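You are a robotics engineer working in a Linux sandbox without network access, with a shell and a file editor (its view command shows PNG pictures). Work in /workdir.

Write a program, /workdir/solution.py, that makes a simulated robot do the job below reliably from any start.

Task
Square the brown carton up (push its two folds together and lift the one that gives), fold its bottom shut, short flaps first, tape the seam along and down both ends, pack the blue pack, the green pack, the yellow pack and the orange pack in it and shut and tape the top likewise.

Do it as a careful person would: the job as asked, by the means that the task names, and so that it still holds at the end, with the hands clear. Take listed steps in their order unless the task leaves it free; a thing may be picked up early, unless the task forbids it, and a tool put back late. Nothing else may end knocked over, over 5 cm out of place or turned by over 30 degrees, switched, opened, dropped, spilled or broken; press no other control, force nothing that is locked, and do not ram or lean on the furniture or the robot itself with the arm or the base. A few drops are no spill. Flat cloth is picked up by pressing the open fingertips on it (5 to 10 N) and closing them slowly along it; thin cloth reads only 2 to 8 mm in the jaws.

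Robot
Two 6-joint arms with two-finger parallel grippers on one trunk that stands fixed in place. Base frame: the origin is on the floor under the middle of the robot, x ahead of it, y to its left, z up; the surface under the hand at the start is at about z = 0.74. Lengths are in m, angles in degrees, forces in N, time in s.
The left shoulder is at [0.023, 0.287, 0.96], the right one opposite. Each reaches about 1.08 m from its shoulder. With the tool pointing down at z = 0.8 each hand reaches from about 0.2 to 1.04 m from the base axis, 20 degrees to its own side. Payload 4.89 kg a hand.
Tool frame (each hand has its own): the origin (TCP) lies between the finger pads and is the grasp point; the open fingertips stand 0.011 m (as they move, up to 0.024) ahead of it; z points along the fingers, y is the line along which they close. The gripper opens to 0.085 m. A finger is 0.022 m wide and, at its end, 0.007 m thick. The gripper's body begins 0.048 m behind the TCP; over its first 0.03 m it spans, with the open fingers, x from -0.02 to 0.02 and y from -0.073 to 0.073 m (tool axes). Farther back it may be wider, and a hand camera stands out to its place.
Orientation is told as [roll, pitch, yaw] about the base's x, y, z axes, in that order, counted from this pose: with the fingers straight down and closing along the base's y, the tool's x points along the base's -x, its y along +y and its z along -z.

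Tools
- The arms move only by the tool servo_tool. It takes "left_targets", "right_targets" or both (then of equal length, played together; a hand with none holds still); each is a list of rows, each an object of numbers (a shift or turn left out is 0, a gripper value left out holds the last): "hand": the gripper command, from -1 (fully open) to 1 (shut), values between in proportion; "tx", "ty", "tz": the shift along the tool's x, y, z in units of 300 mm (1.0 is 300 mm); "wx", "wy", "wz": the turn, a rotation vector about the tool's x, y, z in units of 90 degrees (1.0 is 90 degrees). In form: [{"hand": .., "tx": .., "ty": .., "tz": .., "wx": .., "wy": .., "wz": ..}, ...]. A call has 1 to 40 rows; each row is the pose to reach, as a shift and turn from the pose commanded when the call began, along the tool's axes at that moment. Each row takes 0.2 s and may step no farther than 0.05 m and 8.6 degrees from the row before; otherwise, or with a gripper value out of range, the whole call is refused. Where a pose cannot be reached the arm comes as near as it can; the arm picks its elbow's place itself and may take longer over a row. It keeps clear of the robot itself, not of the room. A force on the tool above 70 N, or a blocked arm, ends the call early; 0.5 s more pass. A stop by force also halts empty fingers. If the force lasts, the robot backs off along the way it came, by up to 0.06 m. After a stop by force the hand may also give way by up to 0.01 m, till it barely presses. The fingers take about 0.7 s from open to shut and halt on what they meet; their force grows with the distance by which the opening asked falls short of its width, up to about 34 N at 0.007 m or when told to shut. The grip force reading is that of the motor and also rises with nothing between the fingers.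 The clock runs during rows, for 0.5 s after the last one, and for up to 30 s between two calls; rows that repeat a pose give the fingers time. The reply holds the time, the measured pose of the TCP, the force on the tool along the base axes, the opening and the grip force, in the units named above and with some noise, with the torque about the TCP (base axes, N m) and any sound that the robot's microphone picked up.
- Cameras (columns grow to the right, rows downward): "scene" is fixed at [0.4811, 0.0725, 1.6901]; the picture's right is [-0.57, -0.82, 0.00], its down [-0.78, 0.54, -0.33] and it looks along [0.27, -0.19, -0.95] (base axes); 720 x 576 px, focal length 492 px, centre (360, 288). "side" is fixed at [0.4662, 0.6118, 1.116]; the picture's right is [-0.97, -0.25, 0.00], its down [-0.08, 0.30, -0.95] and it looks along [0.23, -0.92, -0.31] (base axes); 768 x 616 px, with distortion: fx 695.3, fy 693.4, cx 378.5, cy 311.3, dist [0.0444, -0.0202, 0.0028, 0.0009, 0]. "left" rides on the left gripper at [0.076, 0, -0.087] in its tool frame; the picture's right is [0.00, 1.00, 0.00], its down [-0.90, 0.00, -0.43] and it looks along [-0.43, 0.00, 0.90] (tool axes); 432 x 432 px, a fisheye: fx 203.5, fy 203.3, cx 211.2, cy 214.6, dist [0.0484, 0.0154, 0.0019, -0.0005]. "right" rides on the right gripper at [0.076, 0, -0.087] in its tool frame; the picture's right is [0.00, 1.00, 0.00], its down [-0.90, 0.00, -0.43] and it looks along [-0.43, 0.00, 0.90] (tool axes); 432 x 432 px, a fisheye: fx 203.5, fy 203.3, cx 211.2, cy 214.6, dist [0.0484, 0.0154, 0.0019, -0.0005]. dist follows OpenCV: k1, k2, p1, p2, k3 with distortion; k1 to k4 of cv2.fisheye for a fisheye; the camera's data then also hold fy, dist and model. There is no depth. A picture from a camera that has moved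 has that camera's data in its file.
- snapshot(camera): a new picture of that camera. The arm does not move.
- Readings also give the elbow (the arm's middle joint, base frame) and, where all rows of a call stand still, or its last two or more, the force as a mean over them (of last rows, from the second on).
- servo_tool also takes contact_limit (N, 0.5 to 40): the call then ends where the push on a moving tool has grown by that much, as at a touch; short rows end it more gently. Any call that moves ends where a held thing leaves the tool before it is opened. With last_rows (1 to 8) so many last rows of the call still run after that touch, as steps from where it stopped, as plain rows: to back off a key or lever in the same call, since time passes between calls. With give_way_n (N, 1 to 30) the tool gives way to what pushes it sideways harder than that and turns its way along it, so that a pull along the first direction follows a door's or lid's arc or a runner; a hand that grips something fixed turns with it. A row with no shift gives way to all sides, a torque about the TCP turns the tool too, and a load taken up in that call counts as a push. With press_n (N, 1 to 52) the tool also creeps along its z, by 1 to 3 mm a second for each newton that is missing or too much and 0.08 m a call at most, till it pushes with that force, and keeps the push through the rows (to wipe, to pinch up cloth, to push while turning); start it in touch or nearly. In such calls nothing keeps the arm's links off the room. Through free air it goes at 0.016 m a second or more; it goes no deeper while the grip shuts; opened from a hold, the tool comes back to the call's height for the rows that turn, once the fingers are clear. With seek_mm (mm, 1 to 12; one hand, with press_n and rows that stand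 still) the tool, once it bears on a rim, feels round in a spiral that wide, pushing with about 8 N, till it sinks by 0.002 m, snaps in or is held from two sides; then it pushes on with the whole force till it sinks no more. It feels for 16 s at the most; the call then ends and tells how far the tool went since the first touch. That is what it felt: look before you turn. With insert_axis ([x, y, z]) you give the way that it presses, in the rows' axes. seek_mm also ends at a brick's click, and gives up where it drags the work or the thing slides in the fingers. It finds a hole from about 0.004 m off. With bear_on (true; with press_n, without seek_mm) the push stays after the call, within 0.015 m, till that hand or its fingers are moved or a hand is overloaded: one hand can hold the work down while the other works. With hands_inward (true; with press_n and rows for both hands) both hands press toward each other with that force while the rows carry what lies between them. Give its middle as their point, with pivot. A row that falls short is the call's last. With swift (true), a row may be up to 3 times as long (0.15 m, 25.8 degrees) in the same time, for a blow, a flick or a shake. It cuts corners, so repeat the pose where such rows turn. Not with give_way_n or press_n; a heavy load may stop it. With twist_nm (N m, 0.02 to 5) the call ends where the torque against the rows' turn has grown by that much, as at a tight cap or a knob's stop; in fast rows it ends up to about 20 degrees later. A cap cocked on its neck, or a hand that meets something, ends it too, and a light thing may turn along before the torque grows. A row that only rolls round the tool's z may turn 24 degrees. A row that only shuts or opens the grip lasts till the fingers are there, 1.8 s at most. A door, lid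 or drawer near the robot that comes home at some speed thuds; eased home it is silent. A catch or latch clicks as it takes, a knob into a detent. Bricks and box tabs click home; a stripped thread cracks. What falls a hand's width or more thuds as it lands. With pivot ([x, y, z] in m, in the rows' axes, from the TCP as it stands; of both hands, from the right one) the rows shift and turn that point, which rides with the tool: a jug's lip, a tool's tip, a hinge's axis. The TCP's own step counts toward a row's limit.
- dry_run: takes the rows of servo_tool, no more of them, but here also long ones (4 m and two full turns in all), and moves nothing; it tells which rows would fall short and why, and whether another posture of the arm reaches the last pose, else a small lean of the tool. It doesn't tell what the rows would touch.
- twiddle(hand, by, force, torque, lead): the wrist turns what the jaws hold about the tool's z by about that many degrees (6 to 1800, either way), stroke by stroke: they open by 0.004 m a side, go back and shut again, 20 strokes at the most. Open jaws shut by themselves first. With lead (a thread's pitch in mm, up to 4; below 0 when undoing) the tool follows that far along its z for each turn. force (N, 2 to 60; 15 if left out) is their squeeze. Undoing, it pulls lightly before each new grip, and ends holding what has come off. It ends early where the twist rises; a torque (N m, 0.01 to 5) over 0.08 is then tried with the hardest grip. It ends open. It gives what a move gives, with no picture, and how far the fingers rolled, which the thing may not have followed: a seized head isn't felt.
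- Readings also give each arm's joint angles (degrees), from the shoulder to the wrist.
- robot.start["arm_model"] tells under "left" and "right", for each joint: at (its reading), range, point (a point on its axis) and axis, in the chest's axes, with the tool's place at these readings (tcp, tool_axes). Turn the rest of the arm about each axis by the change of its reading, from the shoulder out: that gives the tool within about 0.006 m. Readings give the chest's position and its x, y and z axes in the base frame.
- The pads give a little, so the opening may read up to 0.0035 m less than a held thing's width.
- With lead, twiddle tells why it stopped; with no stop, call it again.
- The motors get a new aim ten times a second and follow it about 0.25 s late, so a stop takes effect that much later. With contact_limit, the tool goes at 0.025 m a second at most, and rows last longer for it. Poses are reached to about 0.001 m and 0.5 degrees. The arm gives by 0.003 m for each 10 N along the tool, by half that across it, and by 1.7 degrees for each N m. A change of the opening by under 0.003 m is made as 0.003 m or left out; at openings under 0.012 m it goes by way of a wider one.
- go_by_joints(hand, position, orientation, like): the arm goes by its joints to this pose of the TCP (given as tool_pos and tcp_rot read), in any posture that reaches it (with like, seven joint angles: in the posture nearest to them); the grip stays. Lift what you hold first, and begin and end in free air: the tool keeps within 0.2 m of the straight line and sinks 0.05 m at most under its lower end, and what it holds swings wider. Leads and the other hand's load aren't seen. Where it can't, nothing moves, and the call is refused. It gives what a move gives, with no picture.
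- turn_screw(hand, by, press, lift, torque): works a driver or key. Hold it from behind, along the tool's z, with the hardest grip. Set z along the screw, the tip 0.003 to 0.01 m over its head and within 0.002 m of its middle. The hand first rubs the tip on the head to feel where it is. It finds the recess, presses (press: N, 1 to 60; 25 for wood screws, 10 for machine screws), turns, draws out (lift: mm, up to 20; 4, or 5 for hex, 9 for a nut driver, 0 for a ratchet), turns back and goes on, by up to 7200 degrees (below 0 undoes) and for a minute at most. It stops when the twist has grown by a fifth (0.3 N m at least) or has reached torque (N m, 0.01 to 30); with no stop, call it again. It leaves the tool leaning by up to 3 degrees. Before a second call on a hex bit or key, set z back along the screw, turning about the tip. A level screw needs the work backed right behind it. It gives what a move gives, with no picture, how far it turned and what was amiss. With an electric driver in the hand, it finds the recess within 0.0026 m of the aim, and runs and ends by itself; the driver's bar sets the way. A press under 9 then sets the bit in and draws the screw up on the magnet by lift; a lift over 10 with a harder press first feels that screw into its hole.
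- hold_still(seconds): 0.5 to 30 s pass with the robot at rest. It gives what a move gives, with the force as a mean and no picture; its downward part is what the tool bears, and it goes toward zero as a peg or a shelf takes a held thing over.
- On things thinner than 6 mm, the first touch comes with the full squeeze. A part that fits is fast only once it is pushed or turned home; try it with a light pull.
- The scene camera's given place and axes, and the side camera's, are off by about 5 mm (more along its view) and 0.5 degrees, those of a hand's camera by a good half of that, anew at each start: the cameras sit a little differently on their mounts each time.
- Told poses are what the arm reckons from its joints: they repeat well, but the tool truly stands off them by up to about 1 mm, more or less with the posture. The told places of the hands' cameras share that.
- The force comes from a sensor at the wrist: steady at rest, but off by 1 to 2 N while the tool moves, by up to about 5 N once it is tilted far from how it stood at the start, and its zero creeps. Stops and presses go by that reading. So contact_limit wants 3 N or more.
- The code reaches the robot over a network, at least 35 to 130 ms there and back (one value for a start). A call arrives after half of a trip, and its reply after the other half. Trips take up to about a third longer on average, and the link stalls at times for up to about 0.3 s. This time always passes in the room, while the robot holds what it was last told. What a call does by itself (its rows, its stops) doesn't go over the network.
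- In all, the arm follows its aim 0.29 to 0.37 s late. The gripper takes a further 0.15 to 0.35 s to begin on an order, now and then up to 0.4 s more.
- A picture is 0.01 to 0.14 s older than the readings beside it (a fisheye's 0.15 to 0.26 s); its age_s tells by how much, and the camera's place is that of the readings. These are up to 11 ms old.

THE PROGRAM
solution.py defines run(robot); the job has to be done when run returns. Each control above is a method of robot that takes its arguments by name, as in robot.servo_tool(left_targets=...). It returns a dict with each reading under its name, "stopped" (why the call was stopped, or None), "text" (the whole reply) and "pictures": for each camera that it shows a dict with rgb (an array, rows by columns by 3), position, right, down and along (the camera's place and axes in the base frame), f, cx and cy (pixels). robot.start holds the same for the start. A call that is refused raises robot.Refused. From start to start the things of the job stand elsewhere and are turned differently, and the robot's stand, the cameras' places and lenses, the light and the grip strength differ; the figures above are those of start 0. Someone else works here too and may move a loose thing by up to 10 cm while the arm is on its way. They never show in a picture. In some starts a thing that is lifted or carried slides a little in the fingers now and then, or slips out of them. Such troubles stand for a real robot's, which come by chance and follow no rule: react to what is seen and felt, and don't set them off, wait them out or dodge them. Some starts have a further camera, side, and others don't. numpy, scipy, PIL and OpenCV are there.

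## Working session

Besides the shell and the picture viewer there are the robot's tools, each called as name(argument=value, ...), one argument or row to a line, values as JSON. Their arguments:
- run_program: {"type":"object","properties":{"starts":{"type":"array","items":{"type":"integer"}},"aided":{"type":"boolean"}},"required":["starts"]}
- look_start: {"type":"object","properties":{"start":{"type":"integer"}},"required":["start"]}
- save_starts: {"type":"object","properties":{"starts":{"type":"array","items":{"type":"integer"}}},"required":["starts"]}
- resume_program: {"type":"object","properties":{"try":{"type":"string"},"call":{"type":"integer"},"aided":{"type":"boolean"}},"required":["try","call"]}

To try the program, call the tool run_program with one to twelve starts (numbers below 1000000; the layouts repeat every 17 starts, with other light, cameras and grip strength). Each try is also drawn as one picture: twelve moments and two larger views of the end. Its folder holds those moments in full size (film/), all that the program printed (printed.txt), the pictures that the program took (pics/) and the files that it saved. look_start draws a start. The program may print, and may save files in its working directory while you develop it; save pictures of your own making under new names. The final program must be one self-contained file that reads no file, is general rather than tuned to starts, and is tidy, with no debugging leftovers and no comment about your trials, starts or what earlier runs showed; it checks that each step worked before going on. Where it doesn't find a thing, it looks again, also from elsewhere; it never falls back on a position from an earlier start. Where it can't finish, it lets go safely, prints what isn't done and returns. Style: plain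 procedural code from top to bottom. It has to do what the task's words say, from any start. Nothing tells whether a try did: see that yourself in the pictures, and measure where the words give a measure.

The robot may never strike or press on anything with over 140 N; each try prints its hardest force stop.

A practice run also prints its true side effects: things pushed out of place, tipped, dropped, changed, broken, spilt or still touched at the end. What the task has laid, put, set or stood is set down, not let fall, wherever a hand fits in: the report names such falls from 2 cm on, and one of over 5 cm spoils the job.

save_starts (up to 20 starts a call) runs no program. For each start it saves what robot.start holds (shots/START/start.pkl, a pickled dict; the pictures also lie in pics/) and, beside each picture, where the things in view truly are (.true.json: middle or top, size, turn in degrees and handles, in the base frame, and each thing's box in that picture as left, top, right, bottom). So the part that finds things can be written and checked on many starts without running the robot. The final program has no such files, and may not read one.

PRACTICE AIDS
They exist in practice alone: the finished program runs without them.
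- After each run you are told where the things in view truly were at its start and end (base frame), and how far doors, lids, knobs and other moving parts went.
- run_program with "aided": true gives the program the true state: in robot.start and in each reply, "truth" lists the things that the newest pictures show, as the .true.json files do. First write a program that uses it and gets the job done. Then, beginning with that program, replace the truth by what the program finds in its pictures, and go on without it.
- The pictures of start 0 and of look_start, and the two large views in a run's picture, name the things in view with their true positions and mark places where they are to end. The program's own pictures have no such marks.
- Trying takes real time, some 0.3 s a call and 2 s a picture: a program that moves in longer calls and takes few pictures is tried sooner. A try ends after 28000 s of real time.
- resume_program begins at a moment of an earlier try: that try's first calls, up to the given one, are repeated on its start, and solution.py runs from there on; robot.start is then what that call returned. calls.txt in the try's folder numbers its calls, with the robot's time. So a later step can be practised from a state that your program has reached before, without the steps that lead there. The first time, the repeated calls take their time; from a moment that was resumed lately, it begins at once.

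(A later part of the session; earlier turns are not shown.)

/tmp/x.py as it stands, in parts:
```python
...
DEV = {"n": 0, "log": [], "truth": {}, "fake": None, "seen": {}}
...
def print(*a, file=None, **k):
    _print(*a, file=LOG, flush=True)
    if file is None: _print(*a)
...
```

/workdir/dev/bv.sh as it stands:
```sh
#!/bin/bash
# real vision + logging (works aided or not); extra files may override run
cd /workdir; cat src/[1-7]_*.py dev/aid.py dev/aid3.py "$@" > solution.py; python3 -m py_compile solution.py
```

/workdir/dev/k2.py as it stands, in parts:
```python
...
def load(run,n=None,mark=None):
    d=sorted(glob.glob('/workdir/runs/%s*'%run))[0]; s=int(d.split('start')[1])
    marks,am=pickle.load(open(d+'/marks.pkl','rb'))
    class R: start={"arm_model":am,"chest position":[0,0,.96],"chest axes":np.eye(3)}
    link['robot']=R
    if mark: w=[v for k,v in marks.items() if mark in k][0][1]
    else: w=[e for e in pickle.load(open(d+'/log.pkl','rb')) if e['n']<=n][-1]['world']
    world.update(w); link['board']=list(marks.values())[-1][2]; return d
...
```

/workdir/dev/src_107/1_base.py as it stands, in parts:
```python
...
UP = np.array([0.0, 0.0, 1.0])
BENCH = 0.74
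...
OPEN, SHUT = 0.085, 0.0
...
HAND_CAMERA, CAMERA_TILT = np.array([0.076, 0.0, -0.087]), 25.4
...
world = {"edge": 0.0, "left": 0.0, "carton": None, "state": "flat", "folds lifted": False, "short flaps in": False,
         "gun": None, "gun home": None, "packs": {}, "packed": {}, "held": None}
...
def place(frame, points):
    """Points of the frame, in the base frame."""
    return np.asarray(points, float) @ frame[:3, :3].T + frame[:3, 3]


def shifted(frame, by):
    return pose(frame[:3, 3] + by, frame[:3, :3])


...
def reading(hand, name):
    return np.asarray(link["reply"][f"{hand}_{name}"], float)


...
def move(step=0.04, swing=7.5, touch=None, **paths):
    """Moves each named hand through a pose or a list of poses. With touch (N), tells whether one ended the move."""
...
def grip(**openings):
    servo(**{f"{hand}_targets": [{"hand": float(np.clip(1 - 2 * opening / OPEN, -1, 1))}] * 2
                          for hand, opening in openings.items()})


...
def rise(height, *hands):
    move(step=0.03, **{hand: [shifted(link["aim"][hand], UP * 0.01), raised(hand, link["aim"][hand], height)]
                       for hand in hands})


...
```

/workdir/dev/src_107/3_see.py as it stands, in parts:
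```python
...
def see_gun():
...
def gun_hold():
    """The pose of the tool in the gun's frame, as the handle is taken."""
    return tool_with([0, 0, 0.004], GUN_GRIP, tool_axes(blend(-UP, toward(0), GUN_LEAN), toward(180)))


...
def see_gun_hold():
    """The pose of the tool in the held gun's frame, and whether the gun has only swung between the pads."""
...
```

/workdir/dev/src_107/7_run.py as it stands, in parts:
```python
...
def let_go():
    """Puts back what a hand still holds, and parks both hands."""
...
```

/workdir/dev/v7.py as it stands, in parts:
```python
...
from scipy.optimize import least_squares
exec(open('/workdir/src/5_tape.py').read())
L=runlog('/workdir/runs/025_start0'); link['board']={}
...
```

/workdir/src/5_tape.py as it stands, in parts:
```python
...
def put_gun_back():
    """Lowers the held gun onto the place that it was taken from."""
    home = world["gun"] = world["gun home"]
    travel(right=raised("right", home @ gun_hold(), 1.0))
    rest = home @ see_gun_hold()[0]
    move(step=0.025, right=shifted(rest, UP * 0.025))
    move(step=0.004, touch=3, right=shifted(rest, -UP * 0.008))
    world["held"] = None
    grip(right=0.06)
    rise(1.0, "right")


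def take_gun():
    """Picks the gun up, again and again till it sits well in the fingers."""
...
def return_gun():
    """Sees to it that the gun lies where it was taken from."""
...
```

```bash
cd /workdir; ls src; cat dev/x19.py; cat dev/show.py
```

```text
1_base.py
2_look.py
3_see.py
4_carton.py
5_tape.py
6_packs.py
7_run.py
# DEV: from a fallen gun: fetch it, pick it up, put it back
def truth_gun():
    t = DEV["truth"].get("red tape gun"); return t and (t["centre"], t["yaw"], t["tilt"])
def see_fallen_handle(raw=see_fallen_handle):
    r = raw(); _print("handle", r, truth_gun()); return r
def draw_gun_nearer(hub, raw=draw_gun_nearer):
    _print("draw", hub, truth_gun()); return raw(hub)
def experiment():
    world["held"] = None
    for _ in range(2):
        try:
            take_gun(); _print("TAKEN"); return_gun(); _print("RETURNED"); return
        except Trouble as e: _print("FAILED", e); let_go()
import cv2, numpy as np, sys, glob
# usage: show.py out scale cols files...   (file[:x0,y0,x1,y1])
out,sc,cols=sys.argv[1],float(sys.argv[2]),int(sys.argv[3])
L=[]
for f in sys.argv[4:]:
    f,*c=f.split(':')
    for g in sorted(glob.glob(f)):
        im=cv2.imread(g)
        if c:
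            x0,y0,x1,y1=map(int,c[0].split(',')); im=im[y0:y1,x0:x1]
        im=cv2.resize(im,None,fx=sc,fy=sc,interpolation=cv2.INTER_CUBIC if sc>1 else cv2.INTER_AREA)
        cv2.putText(im,g.split('/')[-1][:-4],(4,16),0,.55,(0,255,0),2); L.append(im)
H=max(i.shape[0] for i in L); W=max(i.shape[1] for i in L)
L=[cv2.copyMakeBorder(i,0,H-i.shape[0],0,W-i.shape[1],0) for i in L]
while len(L)%cols: L.append(np.zeros_like(L[0]))
cv2.imwrite(out,np.vstack([np.hstack(L[i:i+cols]) for i in range(0,len(L),cols)]))
```

```bash
cd /workdir; sed -n '60,85p' runs/111_start146/calls.txt | cut -c1-120; ls runs/111_start146/pics | grep png | tr '\n' ' '
```

```text
60 119.7 s servo_tool
61 124.5 s servo_tool
62 128.2 s servo_tool
63 129.3 s servo_tool
64 130.7 s servo_tool
65 134.0 s servo_tool
66 134.1 s snapshot
67 137.6 s servo_tool
68 142.3 s servo_tool
69 150.6 s servo_tool
70 152.4 s servo_tool
71 158.2 s servo_tool
72 160.7 s servo_tool
73 162.4 s servo_tool
74 166.5 s servo_tool
75 166.6 s snapshot
76 167.3 s snapshot
77 169.1 s servo_tool
78 173.4 s servo_tool
79 181.5 s servo_tool
80 183.4 s servo_tool
81 186.7 s servo_tool
82 189.1 s servo_tool
83 190.9 s servo_tool
84 196.2 s servo_tool
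85 196.2 s snapshot
521_right.png 524_right.png 526_right.png 528_right.png 546_right.png 548_right.png 550_right.png 569_right.png 571_right.png 585_right.png 591_right.png 594_right.png 596_right.png 600_right.png 609_right.png 612_right.png 614_right.png 616_right.png 618_right.png 624_right.png 627_right.png 629_right.png 635_right.png 
```

```bash
cd /workdir && tail -125 runs/111_start146/calls.txt | grep -n snapshot | cut -c1-120; python3 dev/show.py /tmp/a.png 0.9 4 runs/111_start146/pics/585_right.png runs/111_start146/pics/591_right.png runs/111_start146/pics/594_right.png runs/111_start146/pics/596_right.png runs/111_start146/pics/600_right.png runs/111_start146/pics/609_right.png runs/111_start146/pics/624_right.png runs/111_start146/pics/627_right.png
```

```text
5:455 965.4 s snapshot
8:458 969.1 s snapshot
14:464 988.4 s snapshot
17:467 991.6 s snapshot
19:469 993.3 s snapshot
21:471 995.9 s snapshot
39:489 1029.0 s snapshot
41:491 1030.7 s snapshot
43:493 1033.7 s snapshot
61:511 1067.8 s snapshot
63:513 1070.3 s snapshot
76:526 1107.1 s snapshot
82:532 1118.6 s snapshot
85:535 1122.3 s snapshot
87:537 1124.2 s snapshot
91:541 1131.6 s snapshot
100:550 1152.9 s snapshot
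102:552 1155.5 s snapshot
104:554 1158.6 s snapshot
106:556 1161.5 s snapshot
108:558 1164.5 s snapshot
114:564 1175.6 s snapshot
117:567 1179.4 s snapshot
119:569 1180.5 s snapshot
125:575 1192.5 s snapshot
```

View /tmp/a.png

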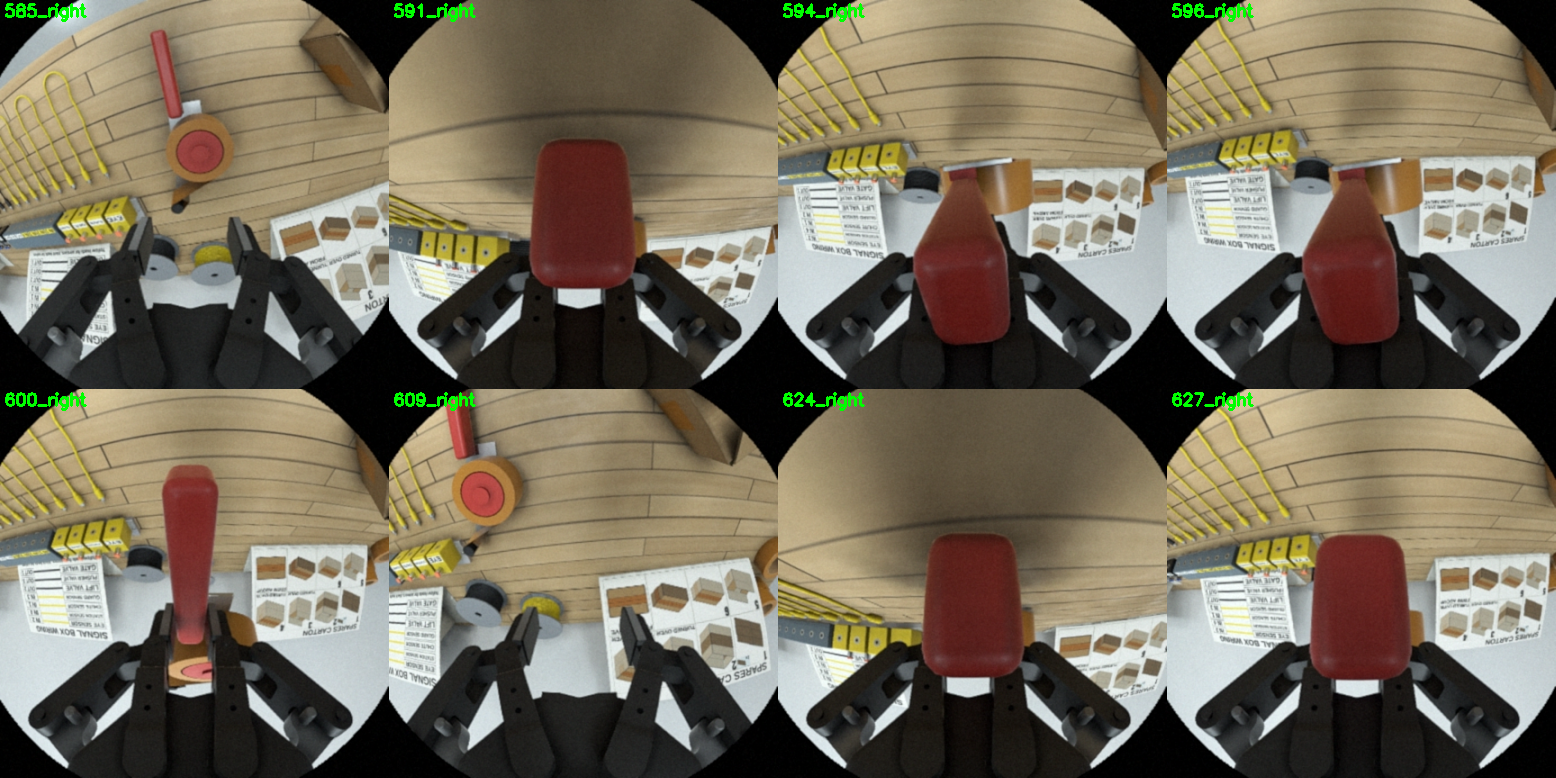

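```bash
cd /workdir && sed -n '1,400p' src/1_base.py | sed -n '215,365p'; cat dev/res2.py; cat dev/res3.py
```

```text
        angles[2] = max(angles[2], 5.0)
    else:
        return None
    angles[5] = np.degrees(np.arctan2(np.cross(tool[:3, 0], target[:3, 0]) @ axes[5], tool[:3, 0] @ target[:3, 0]))
    if clearance(level_pose(world["edge"] + 1, 0, 0, -1), np.array([1, 9, 1]), arm_balls(hand, angles)) < 0:
        return None
    low, high = np.array(link["robot"].start["arm_model"][hand]["range"])[JOINTS].T
    return angles if np.all((angles > low + [4, 4, 14, 4, 4, 4]) & (angles < high - 4)) else None


def reaches(hand, *targets):
    """Whether the arm can go through these poses, one after the other."""
    before = None
    for target in targets:
        angles = posture(hand, target)
        if angles is None or (before is not None and abs(angles - before).max() > 120):
            return False
        before = angles
    return True


def least_lean(hand, path_for, leans):
    """The first of the leans with which the arm reaches a whole path."""
    return next((lean for lean in leans if reaches(hand, *path_for(lean))), leans[-1])


def grips(hand, width):
    return abs(reading(hand, "finger_gap") - width) < 0.008


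def servo(**arguments):
    try:
        link["reply"] = link["robot"].servo_tool(**arguments)
    except link["robot"].Refused as refusal:
        raise Trouble(f"a move was refused: {refusal}") from refusal
    link["heard"] += " ".join(line for line in link["reply"]["text"].splitlines() if line.startswith("heard"))
    held = world["held"]
    if held and reading(held["hand"], "finger_gap") < held["width"] - 0.008:
        world["held"] = None
        link["aim"].update({hand: tool_pose(hand) for hand in HANDS})
        raise Slip(f"the {held['name']} has slipped out of the fingers")
    return link["reply"]


def servo_row(start, target):
    step = np.linalg.inv(start) @ target
    values = np.r_[step[:3, 3] / 0.3, Rotation.from_matrix(step[:3, :3]).as_rotvec() / (np.pi / 2)]
    return dict(zip(("tx", "ty", "tz", "wx", "wy", "wz"), values.tolist()))


def subdivide(paths, step, swing):
    """Splits the legs of the hands' paths into rows of at most this length and angle."""
    rows = {hand: [] for hand in paths}
    here = {hand: link["aim"][hand] for hand in paths}
    for leg in range(max(len(path) for path in paths.values())):
        there = {hand: path[min(leg, len(path) - 1)] for hand, path in paths.items()}
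        longest = np.max([gap_between(here[hand], there[hand]) for hand in paths], axis=0)
        count = max(1, int(np.ceil(max(longest[0] / step, longest[1] / swing) - 1e-6)))
        for hand in paths:
            rows[hand] += [between(here[hand], there[hand], (k + 1) / count) for k in range(count)]
        here = there
    return rows


def move(step=0.04, swing=7.5, touch=None, **paths):
    """Moves each named hand through a pose or a list of poses. With touch (N), tells whether one ended the move."""
    paths = {hand: path if isinstance(path, list) else [path] for hand, path in paths.items()}
    options = {"contact_limit": touch} if touch else {}
    for _ in range(12):
        rows = subdivide(paths, step, swing)
        sent = {hand: rows[hand][:MOST_ROWS] for hand in rows}
        reply = servo(**{f"{hand}_targets": [servo_row(link["aim"][hand], row) for row in sent[hand]] for hand in sent},
                      **options)
        why = reply["stopped"] or ("a pose is out of reach" if "out of reach" in reply["text"] else "")
        for hand in HANDS if why else sent:
            link["aim"][hand] = tool_pose(hand) if why else sent[hand][-1]
        done = MOST_ROWS
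        if "as much as was asked" in why:
            return True
        if "left the tool" in why:  # open fingers have only come off the carton: go on from the nearest row
            misses = np.sum([[gap_between(row, link["aim"][hand]) @ np.array([1, 0.003]) for row in sent[hand]]
                             for hand in sent], axis=0)
            done = int(np.argmin(misses))
        elif why:
            raise Trouble(why)
        paths = {hand: rows[hand][done:] for hand in rows if rows[hand][done:]}
        if not paths:
            return False
    raise Trouble("a move is stopped again and again")


def grip(**openings):
    servo(**{f"{hand}_targets": [{"hand": float(np.clip(1 - 2 * opening / OPEN, -1, 1))}] * 2
                          for hand, opening in openings.items()})


def raised(hand, target, height):
    """The pose lifted to this height, and drawn toward the shoulder as far as the arm needs."""
    target = shifted(target, UP * max(0.0, height - target[2, 3]))
    inward = unit((shoulder(hand) - target[:3, 3]) * [1, 1, 0])
    for distance in np.arange(0, 0.3, 0.015):
        if reaches(hand, shifted(target, inward * distance)):
            return shifted(target, inward * distance)
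    return target


def travel(**targets):
    """Moves through free air by the joints, so that the wrist rolls the way round that its range allows."""
    starts, ends = {}, {}
    for hand, target in targets.items():
        link["aim"][hand] = tool_pose(hand)
        starts[hand], ends[hand] = reading(hand, "joint angles")[JOINTS], posture(hand, target)
        if ends[hand] is None:
            raise Trouble("a pose is out of reach")
    legs = 1 + int(max(abs(ends[hand] - starts[hand]).max() for hand in targets) / 7)
    move(step=0.048, swing=8.4, **{
        hand: [arm_chain(hand, starts[hand] + (ends[hand] - starts[hand]) * k / legs)[0] for k in range(1, legs)]
        + [target] for hand, target in targets.items()})


def come_down(height, **targets):
    """Travels at this height to above the targets, and goes down to them."""
    travel(**{hand: raised(hand, target, height) for hand, target in targets.items()})
    move(step=0.03, **targets)


def rise(height, *hands):
    move(step=0.03, **{hand: [shifted(link["aim"][hand], UP * 0.01), raised(hand, link["aim"][hand], height)]
                       for hand in hands})


def park(*hands):
    targets = {hand: pose(PARKED[hand], tool_axes(-UP, toward(180))) for hand in hands}
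    targets = {hand: target for hand, target in targets.items() if gap_between(tool_pose(hand), target)[0] > 0.01}
    if targets:
        travel(**targets)


def tare(*hands):
    for hand in hands:
        link["idle"][hand] = reading(hand, "wrist_force")


def push_on(hand, direction):
    """How hard the hand is pushed in this direction, since it was tared."""
    return (reading(hand, "wrist_force") - link["idle"][hand]) @ direction


def bear(hand, force, normal=UP, give=0.0004, deepest=0.016):
    """Steps against a surface until the hand presses on it with this force; returns how far it went."""
    depth = 0.0
"""res2.py RUN n : appends a shim that restores the world logged at snapshot n and calls experiment()"""
import sys,glob,pickle,base64
d=sorted(glob.glob("/workdir/runs/%s*"%sys.argv[1]),key=len)[0]; marks,am=pickle.load(open(d+'/marks.pkl','rb')); n=int(sys.argv[2])
w=[e for e in pickle.load(open(d+'/log.pkl','rb')) if e['n']<=n][-1]['world']; bd=list(marks.values())[-1][2]; mt=(list(marks.values())[-1]+({},))[3]; mt={h:(mt[h] if isinstance(mt.get(h),list) else [mt.get(h,[0,0,0])]*5) for h in ('left','right')}
blob=base64.b64encode(pickle.dumps((w,am,bd,mt))).decode()
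open('/workdir/solution.py','a').write('''
import base64
def run(robot):
    w, am, link["board"], link["mounts"] = pickle.loads(base64.b64decode(%r)); world.update(w); DEV["n"] = %d
    robot.start.update({"arm_model": am, "chest position": [0, 0, .96], "chest axes": np.eye(3)})
    link.update(robot=robot); h_ = world["held"]; world["held"] = None; servo(left_targets=[{"tx": 0.}], right_targets=[{"tx": 0.}]); world["held"] = h_
    for h in HANDS: link["aim"][h] = tool_pose(h)
    experiment()
'''%(blob,n))
"""res3.py RUN : shim for resuming a FINAL-build run (no log): rebuilds what it can from the pictures; calls experiment()"""
import sys; sys.path.insert(0,'/workdir/dev')
from k2 import *
import base64
d=sorted(glob.glob("/workdir/runs/%s*"%sys.argv[1]))[0]; s=int(d.split('start')[1])%17
am=pickle.load(open('/workdir/shots/%d/start.pkl'%s,'rb'))['arm_model']
P=sorted((g for g in glob.glob(d+'/pics/*.png') if not g.split('/')[-1].startswith('000')),key=lambda g:int(g.split('/')[-1].split('_')[0]))
link['board']={}; first=pic([g for g in P if 'right' in g][0]); pic([g for g in P if 'left' in g][0])
home=next(g for g in (find_gun(pic(f)) for f in P[1:]) if g is not None)
w=dict(edge=find_edge(first),gun=home); w['gun home']=home
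print(w['edge'],home[:3,3],heading_of(home))
blob=base64.b64encode(pickle.dumps((w,am,link['board']))).decode()
open('/workdir/solution.py','a').write('''
import base64
def run(robot):
    w, am, link["board"] = pickle.loads(base64.b64decode(%r)); world.update(w)
    robot.start.update({"arm_model": am, "chest position": [0, 0, .96], "chest axes": np.eye(3)})
    link.update(robot=robot); servo(left_targets=[{"tx": 0.}], right_targets=[{"tx": 0.}])
    for h in HANDS: link["aim"][h] = tool_pose(h)
    experiment()
'''%blob)
```

```bash
cd /workdir && python3 - <<'E'
p='src/5_tape.py'; s=open(p).read()
old='''    rest = home @ see_gun_hold()[0]
    move(step=0.025, right=shifted(rest, UP * 0.025))
    move(step=0.004, touch=3, right=shifted(rest, -UP * 0.008))
'''
new='''    rest = home @ see_gun_hold()[0]
    if place(rest, HAND_CAMERA)[2] > BENCH + 0.028:
        move(step=0.025, right=shifted(rest, UP * 0.025))
        move(step=0.004, touch=3, right=shifted(rest, -UP * 0.008))
    else:
        # The hand cannot lean far enough to level a gun that hangs head down; the bench pushes the head back up.
        move(step=0.007, touch=15, right=home @ gun_hold())
'''
assert old in s; open(p,'w').write(s.replace(old,new))
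E
cat > dev/x20.py <<'E'
# DEV: gun held; make it hang head down if it does not, then put it back
def truth_gun():
    t = DEV["truth"].get("red tape gun"); return t and (t["centre"], t["yaw"], t["tilt"])
def experiment():
    hold, firm = see_gun_hold(); _print("hold", firm, truth_gun(), reading("right", "finger_gap"))
    _print("camera", place(world["gun home"] @ hold, HAND_CAMERA)[2] - BENCH, place(world["gun home"] @ gun_hold(), HAND_CAMERA)[2] - BENCH)
    try:
        put_gun_back(); see_gun(); _print("PUT", truth_gun())
        take_gun(); _print("TAKEN"); return_gun(); _print("RETURNED")
    except Trouble as e: _print("FAILED", e); let_go()
E
bash dev/bv.sh dev/x20.py && python3 - <<'E'
import pickle
L=pickle.load(open('/workdir/runs/111_start146/log.pkl','rb')); print([(e['n'], bool(e['world']['held'])) for e in L])
E
ls runs/111_start146/marks.pkl; cp runs/083_start146/marks.pkl runs/111_start146/ ; python3 dev/res2.py 111_start146 533
```

```text
[(465, False), (467, False), (469, False), (487, False), (489, False), (491, False), (509, False), (511, False), (524, False), (530, False), (533, True), (535, True), (539, True), (548, False), (550, False), (552, False), (554, False), (556, False), (562, False), (565, True), (567, True), (573, False)]ls: cannot access 'runs/111_start146/marks.pkl': No such file or directory
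```

resume_program(
  try="111_start146",
  call=535,
  aided=true,
)

```text
start 146: the program ran to its end; ended at 1178 s after 37 calls; force stops 0; side effects: none; picture: runs/112_start146/film.png
truly, at the start (base frame, m): brown carton middle [0.827, -0.314, 0.742], turned -66.0 degrees; blue pack middle [0.8, -0.103, 0.757], turned -9.0 degrees; brown carton inside top [0.788, -0.331, 0.818], turned -66.0 degrees; green pack middle [0.933, -0.106, 0.755], turned -156.0 degrees; yellow pack middle [0.885, 0.009, 0.753], turned 160.0 degrees; orange pack middle [0.776, -0.011, 0.754], turned 52.0 degrees; brown carton left bottom flap middle [0.739, -0.32, 0.748], turned to 0.0 degrees (shut 90.0, open 0.0); brown carton front bottom flap middle [0.748, -0.349, 0.742], turned to 0.0 degrees (shut 90.0, open 0.0); brown carton back bottom flap middle [0.808, -0.486, 0.751], turned to 0.0 degrees (shut 90.0, open 0.0)
truly, at the end (base frame, m): brown carton middle [0.855, -0.244, 0.79], turned -49.0 degrees; green pack middle [0.832, -0.334, 0.762], turned 133.0 degrees; yellow pack middle [0.831, -0.331, 0.79], turned 132.0 degrees; orange pack middle [0.765, -0.26, 0.795], turned 132.0 degrees; red tape gun middle [0.929, -0.642, 0.769], turned -4.0 degrees; yellow plug middle [0.958, -0.835, 0.747], turned -89.0 degrees; brown carton right wall middle [0.869, -0.377, 0.79], turned to 88.1 degrees (shut 90.0, open 0.0); yellow plug middle [0.962, -0.885, 0.747], turned -90.0 degrees; yellow lead middle [0.836, -0.861, 0.743]; brown carton right top flap middle [0.843, -0.349, 0.835], turned to 88.5 degrees (shut 90.0, open 0.0); yellow plug middle [0.962, -0.935, 0.746], turned -90.0 degrees; brown carton back top flap middle [0.765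, -0.329, 0.861], turned to 52.5 degrees (shut 90.0, open 0.0); brown carton right bottom flap middle [0.843, -0.349, 0.745], turned to 89.7 degrees (shut 90.0, open 0.0); black cable reel middle [1.231, -0.82, 0.775], turned 0.0 degrees; brown carton back wall middle [0.743, -0.349, 0.79], turned to 91.9 degrees (shut 90.0, open 0.0); yellow lead middle [0.838, -0.96, 0.743]
truly, parts that move: brown carton left bottom flap turns from 90 (shut) to 0 (open) degrees: 0 at the start, 0 to 0 on the way, 0 at the end; brown carton front bottom flap turns from 90 (shut) to 0 (open) degrees: 0 at the start, 0 to 90 on the way, 90 at the end; brown carton back bottom flap turns from 90 (shut) to 0 (open) degrees: 0 at the start, 0 to 90 on the way, 90 at the end; brown carton front top flap turns from 90 (shut) to 0 (open) degrees: 52.4 at the start, 52.4 to 52.4 on the way, 52.4 at the end; brown carton back top flap turns from 90 (shut) to 0 (open) degrees: 52.5 at the start, 52.5 to 52.5 on the way, 52.5 at the end; brown carton right top flap turns from 90 (shut) to 0 (open) degrees: 88.5 at the start, 88.5 to 88.5 on the way, 88.5 at the end; brown carton left top flap turns from 90 (shut) to 0 (open) degrees: 88.5 at the start, 88.5 to 88.5 on the way, 88.5 at the end; brown carton right wall turns from 90 (shut) to 0 (open) degrees: 88.1 at the start, 88.1 to 88.1 on the way, 88.1 at the end
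hold True ([0.921, -0.642, 0.966], -4.0, 1) 0.0219
camera 0.038259755752433566 0.039606601717798284
PUT ([0.932, -0.643, 0.769], -5.0, 0)
TAKEN
RETURNED
```

```bash
cd /workdir && cat > dev/x20.py <<'E'
# DEV: gun held; make it hang head down, then put it back
def truth_gun():
    t = DEV["truth"].get("red tape gun"); return t and (t["centre"], t["yaw"], t["tilt"])
def experiment():
    move(step=0.02, right=shifted(world["gun home"] @ gun_hold(), UP * 0.10))
    for opening in (0.017, 0.018, 0.019, 0.020, 0.0205, 0.021, 0.022):
        grip(right=opening); grip(right=SHUT)
        hold, firm = see_gun_hold(); _print("hold", opening, firm, truth_gun(), reading("right", "finger_gap"))
        if truth_gun()[2] > 15: break
    rise(0.97, "right")
    hold, firm = see_gun_hold(); _print("hold", firm, truth_gun(), reading("right", "finger_gap"))
    _print("camera", place(world["gun home"] @ hold, HAND_CAMERA)[2] - BENCH, place(world["gun home"] @ gun_hold(), HAND_CAMERA)[2] - BENCH)
    try:
        put_gun_back(); see_gun(); _print("PUT", truth_gun())
        take_gun(); _print("TAKEN"); return_gun(); _print("RETURNED")
    except Trouble as e: _print("FAILED", e); let_go()
E
bash dev/bv.sh dev/x20.py && python3 dev/res2.py 111_start146 533
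```

```text
(no output)
```

resume_program(
  try="111_start146",
  call=535,
  aided=true,
)

```text
start 146: the program ran to its end; ended at 1198 s after 50 calls; force stops 0; side effects: none; picture: runs/113_start146/film.png
truly, at the start (base frame, m): brown carton middle [0.827, -0.314, 0.742], turned -66.0 degrees; blue pack middle [0.8, -0.103, 0.757], turned -9.0 degrees; brown carton inside top [0.788, -0.331, 0.818], turned -66.0 degrees; green pack middle [0.933, -0.106, 0.755], turned -156.0 degrees; yellow pack middle [0.885, 0.009, 0.753], turned 160.0 degrees; orange pack middle [0.776, -0.011, 0.754], turned 52.0 degrees; brown carton left bottom flap middle [0.739, -0.32, 0.748], turned to 0.0 degrees (shut 90.0, open 0.0); brown carton front bottom flap middle [0.748, -0.349, 0.742], turned to 0.0 degrees (shut 90.0, open 0.0); brown carton back bottom flap middle [0.808, -0.486, 0.751], turned to 0.0 degrees (shut 90.0, open 0.0)
truly, at the end (base frame, m): brown carton middle [0.855, -0.244, 0.79], turned -49.0 degrees; green pack middle [0.832, -0.334, 0.762], turned 133.0 degrees; yellow pack middle [0.831, -0.331, 0.79], turned 132.0 degrees; orange pack middle [0.765, -0.26, 0.795], turned 132.0 degrees; red tape gun middle [0.93, -0.641, 0.769], turned -4.0 degrees; yellow plug middle [0.958, -0.835, 0.747], turned -89.0 degrees; yellow plug middle [0.962, -0.885, 0.747], turned -90.0 degrees; brown carton right wall middle [0.869, -0.377, 0.79], turned to 88.1 degrees (shut 90.0, open 0.0); yellow lead middle [0.836, -0.861, 0.743]; brown carton right top flap middle [0.843, -0.349, 0.835], turned to 88.5 degrees (shut 90.0, open 0.0); yellow plug middle [0.962, -0.935, 0.746], turned -90.0 degrees; brown carton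 back top flap middle [0.765, -0.329, 0.861], turned to 52.5 degrees (shut 90.0, open 0.0); brown carton right bottom flap middle [0.843, -0.349, 0.745], turned to 89.7 degrees (shut 90.0, open 0.0); black cable reel middle [1.231, -0.82, 0.775], turned 0.0 degrees; brown carton back wall middle [0.743, -0.349, 0.79], turned to 91.9 degrees (shut 90.0, open 0.0); yellow lead middle [0.838, -0.96, 0.743]
truly, parts that move: brown carton left bottom flap turns from 90 (shut) to 0 (open) degrees: 0 at the start, 0 to 0 on the way, 0 at the end; brown carton front bottom flap turns from 90 (shut) to 0 (open) degrees: 0 at the start, 0 to 90 on the way, 90 at the end; brown carton back bottom flap turns from 90 (shut) to 0 (open) degrees: 0 at the start, 0 to 90 on the way, 90 at the end; brown carton right wall turns from 90 (shut) to 0 (open) degrees: 88.1 at the start, 88.1 to 88.1 on the way, 88.1 at the end; brown carton right top flap turns from 90 (shut) to 0 (open) degrees: 88.5 at the start, 88.5 to 88.5 on the way, 88.5 at the end; brown carton back top flap turns from 90 (shut) to 0 (open) degrees: 52.5 at the start, 52.5 to 52.5 on the way, 52.5 at the end; brown carton back wall turns from 90 (shut) to 0 (open) degrees: 91.9 at the start, 91.9 to 91.9 on the way, 91.9 at the end; brown carton right bottom flap turns from 90 (shut) to 0 (open) degrees: 89.7 at the start, 89.7 to 89.7 on the way, 89.7 at the end
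hold 0.017 True ([0.931, -0.642, 0.864], -4.0, 3) 0.0219
hold 0.018 True ([0.932, -0.642, 0.865], -4.0, 4) 0.0219
hold 0.019 True ([0.931, -0.642, 0.865], -4.0, 3) 0.0219
hold 0.02 False ([0.926, -0.642, 0.839], -4.0, 17) 0.0219
hold False ([0.926, -0.642, 0.938], -4.0, 17) 0.0219
camera 0.017377302080083368 0.039606601717798284
PUT ([0.93, -0.643, 0.769], -5.0, 0)
TAKEN
RETURNED
```

```bash
cd /workdir && sed -e 's/| l \[[^r]*r \[/| [/' runs/113_start146/moves.txt | cut -c1-220 | head -60
```

```text
534 t1123  | [0.8539, -0.6555, 0.9701] F[-0.7, -1.3, -3.7] g0.0219 
535 t1125 experiment:1815 | [0.8639, -0.6548, 0.8722] F[-0.1, -1.3, -3.7] g0.0219 
536 t1126 grip:307 experiment:1817 | [0.8631, -0.6548, 0.8716] F[-0.5, -1.2, -3.4] g0.0219 
537 t1127 grip:307 experiment:1817 | [0.8633, -0.6548, 0.8713] F[-0.6, -0.9, -4.1] g0.0219 
   >> 538 handle [ 1.1 -0.9  5.5  1.9] (array([ 1.7,  1.7, -4.6]), 3) roller [466. -93.  64.]
539 t1129 grip:307 experiment:1817 | [0.8635, -0.6549, 0.872] F[-0.6, -0.9, -4.0] g0.0219 
540 t1130 grip:307 experiment:1817 | [0.8639, -0.6549, 0.8715] F[-1.0, -1.0, -4.1] g0.0219 
   >> 541 handle [ 1.1 -1.   5.9  4. ] (array([ 2.1,  1.9, -3.8]), 4) roller [467. -92.  65.]
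542 t1132 grip:307 experiment:1817 | [0.863, -0.6546, 0.8712] F[-0.4, -1.3, -4.1] g0.0219 
543 t1133 grip:307 experiment:1817 | [0.8634, -0.6548, 0.8716] F[-0.6, -1.5, -4.0] g0.0219 
   >> 544 handle [ 1.2 -0.8  5.6  1.8] (array([ 1.6,  1.7, -4.1]), 3) roller [466. -93.  65.]
545 t1135 grip:307 experiment:1817 | [0.8639, -0.6548, 0.8722] F[0.2, -0.3, -4.4] g0.0219 
546 t1136 grip:307 experiment:1817 | [0.8633, -0.6549, 0.8717] F[-0.2, -0.9, -4.7] g0.0219 
   >> 547 handle [ 3.  -0.9 14.8 13.1] (array([ -3.3,   1.3, -30.1]), 17) roller [ 459. -100.    9.]
548 t1138 rise:342 experiment:1820 | [0.863, -0.655, 0.97] F[0.6, -0.8, -3.4] g0.0219 
   >> 549 handle [ 3.  -0.8 14.7 12.6] (array([ -3. ,   1.5, -29.4]), 17) roller [ 459. -100.  109.]
550 t1139 travel:330 put_gun_back:1332 experiment:1824 | [0.8635, -0.6551, 0.9994] F[0.2, -1.3, -3.9] g0.0219 
   >> 551 handle [ 2.9 -0.8 14.7 13.3] (array([ -2.4,   1.6, -29.5]), 17) roller [460. -99. 138.]
552 t1150 put_gun_back:1339 experiment:1824 | [0.8628, -0.6563, 0.7863] F[0.4, -0.6, 1.8] g0.0219 stopped in row 33 (right hand): the force on the tool changed by as much as was asked; the
553 t1151 grip:307 put_gun_back:1341 experiment:1824 | [0.8634, -0.6553, 0.7856] F[0.0, -1.6, -0.1] g0.0603 
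554 t1154 rise:342 put_gun_back:1342 experiment:1824 | [0.8683, -0.6547, 0.999] F[0.0, -1.7, -0.5] g0.0603 
555 t1156 travel:330 look_at:482 search:491 | [0.9373, -0.6462, 0.9868] F[-0.6, -0.5, 0.8] g0.0609 
   >> 556 gun (array([ 0.9255, -0.6431]), -4) -4.5 -0.1 h1.1
557 t1158 travel:330 look_at:482 see_fallen_handle:729 | [0.9983, -0.5275, 1.0008] F[-0.8, -1.2, 0.0] g0.0603 
559 t1160 travel:330 look_at:482 see_fallen_handle:729 | [0.96, -0.7031, 0.9894] F[-0.8, -0.9, 0.9] g0.0603 
561 t1164 travel:330 look_at:482 see_fallen_handle:729 | [0.8571, -0.7081, 1.0014] F[-1.4, -0.5, 0.7] g0.0603 
563 t1166 travel:330 look_at:482 see_fallen_handle:729 | [0.8613, -0.5192, 1.0028] F[-1.9, 0.1, 0.1] g0.0603 
565 t1168 travel:330 look_at:482 search:491 | [0.9337, -0.6453, 0.9868] F[-0.4, -0.6, -0.1] g0.0609 
   >> 566 gun (array([ 0.9284, -0.6448]), -4) -1.6 -1.8 h1.3
567 t1170 grip:307 close_on_handle:1207 lift_gun:1315 | [0.9334, -0.6453, 0.9867] F[-0.6, 0.0, 0.0] g0.0657 
568 t1172 travel:330 come_down:337 close_on_handle:1208 | [0.8624, -0.6561, 1.0004] F[0.5, -0.1, -0.1] g0.0657 
569 t1174 come_down:338 close_on_handle:1208 lift_gun:1315 | [0.8624, -0.656, 0.8316] F[-0.2, -0.6, 0.2] g0.0657 
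570 t1177 close_on_handle:1209 lift_gun:1315 take_gun:1354 | [0.8624, -0.6572, 0.7719] F[-0.5, -1.2, 0.1] g0.0657 
571 t1179 grip:307 close_on_handle:1211 lift_gun:1315 | [0.8624, -0.6571, 0.7718] F[-1.0, -1.6, 2.3] g0.0219 
   >> 572 handle [ 0.8 -0.8  0.1 -1.1] (array([1.7, 1.8, 0.2]), 0) roller [467. -95. -22.]
573 t1181 lift_gun:1324 take_gun:1354 experiment:1825 | [0.8625, -0.6569, 0.8017] F[-0.1, -2.0, -4.8] g0.0219 
574 t1183 rise:342 lift_gun:1325 take_gun:1354 | [0.8629, -0.6568, 0.9696] F[-0.2, -0.8, -4.8] g0.0219 
   >> 575 handle [ 0.9 -0.6  2.   0. ] (array([ 2.2,  1.5, -0.7]), 1) roller [468. -96. 172.]
576 t1184 travel:330 put_gun_back:1332 return_gun:1370 | [0.8633, -0.6543, 1.0006] F[-0.2, -0.8, -3.7] g0.0219 
   >> 577 handle [ 1.1 -0.5  2.9  3.3] (array([ 1.9,  0.8, -1.8]), 1) roller [467. -94. 202.]
578 t1188 put_gun_back:1335 return_gun:1370 experiment:1825 | [0.8619, -0.6542, 0.798] F[-0.1, -1.7, -4.1] g0.0219 
579 t1191 put_gun_back:1336 return_gun:1370 experiment:1825 | [0.8614, -0.6538, 0.7711] F[0.5, -1.1, -1.8] g0.0219 stopped in row 9 (right hand): the force on the tool changed by as much as was asked; the 
580 t1192 grip:307 put_gun_back:1341 return_gun:1370 | [0.8614, -0.6538, 0.7711] F[-0.1, -1.5, 0.4] g0.0603 
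581 t1196 rise:342 put_gun_back:1342 return_gun:1370 | [0.8623, -0.6531, 0.9994] F[-0.5, -1.8, 0.7] g0.0603 
582 t1198 travel:330 look_at:482 search:491 | [0.9369, -0.646, 0.9859] F[-1.5, -0.1, -0.2] g0.0603 
   >> 583 gun (array([ 0.9246, -0.6414]), -3) -5.4 -0.4 h0.7
```

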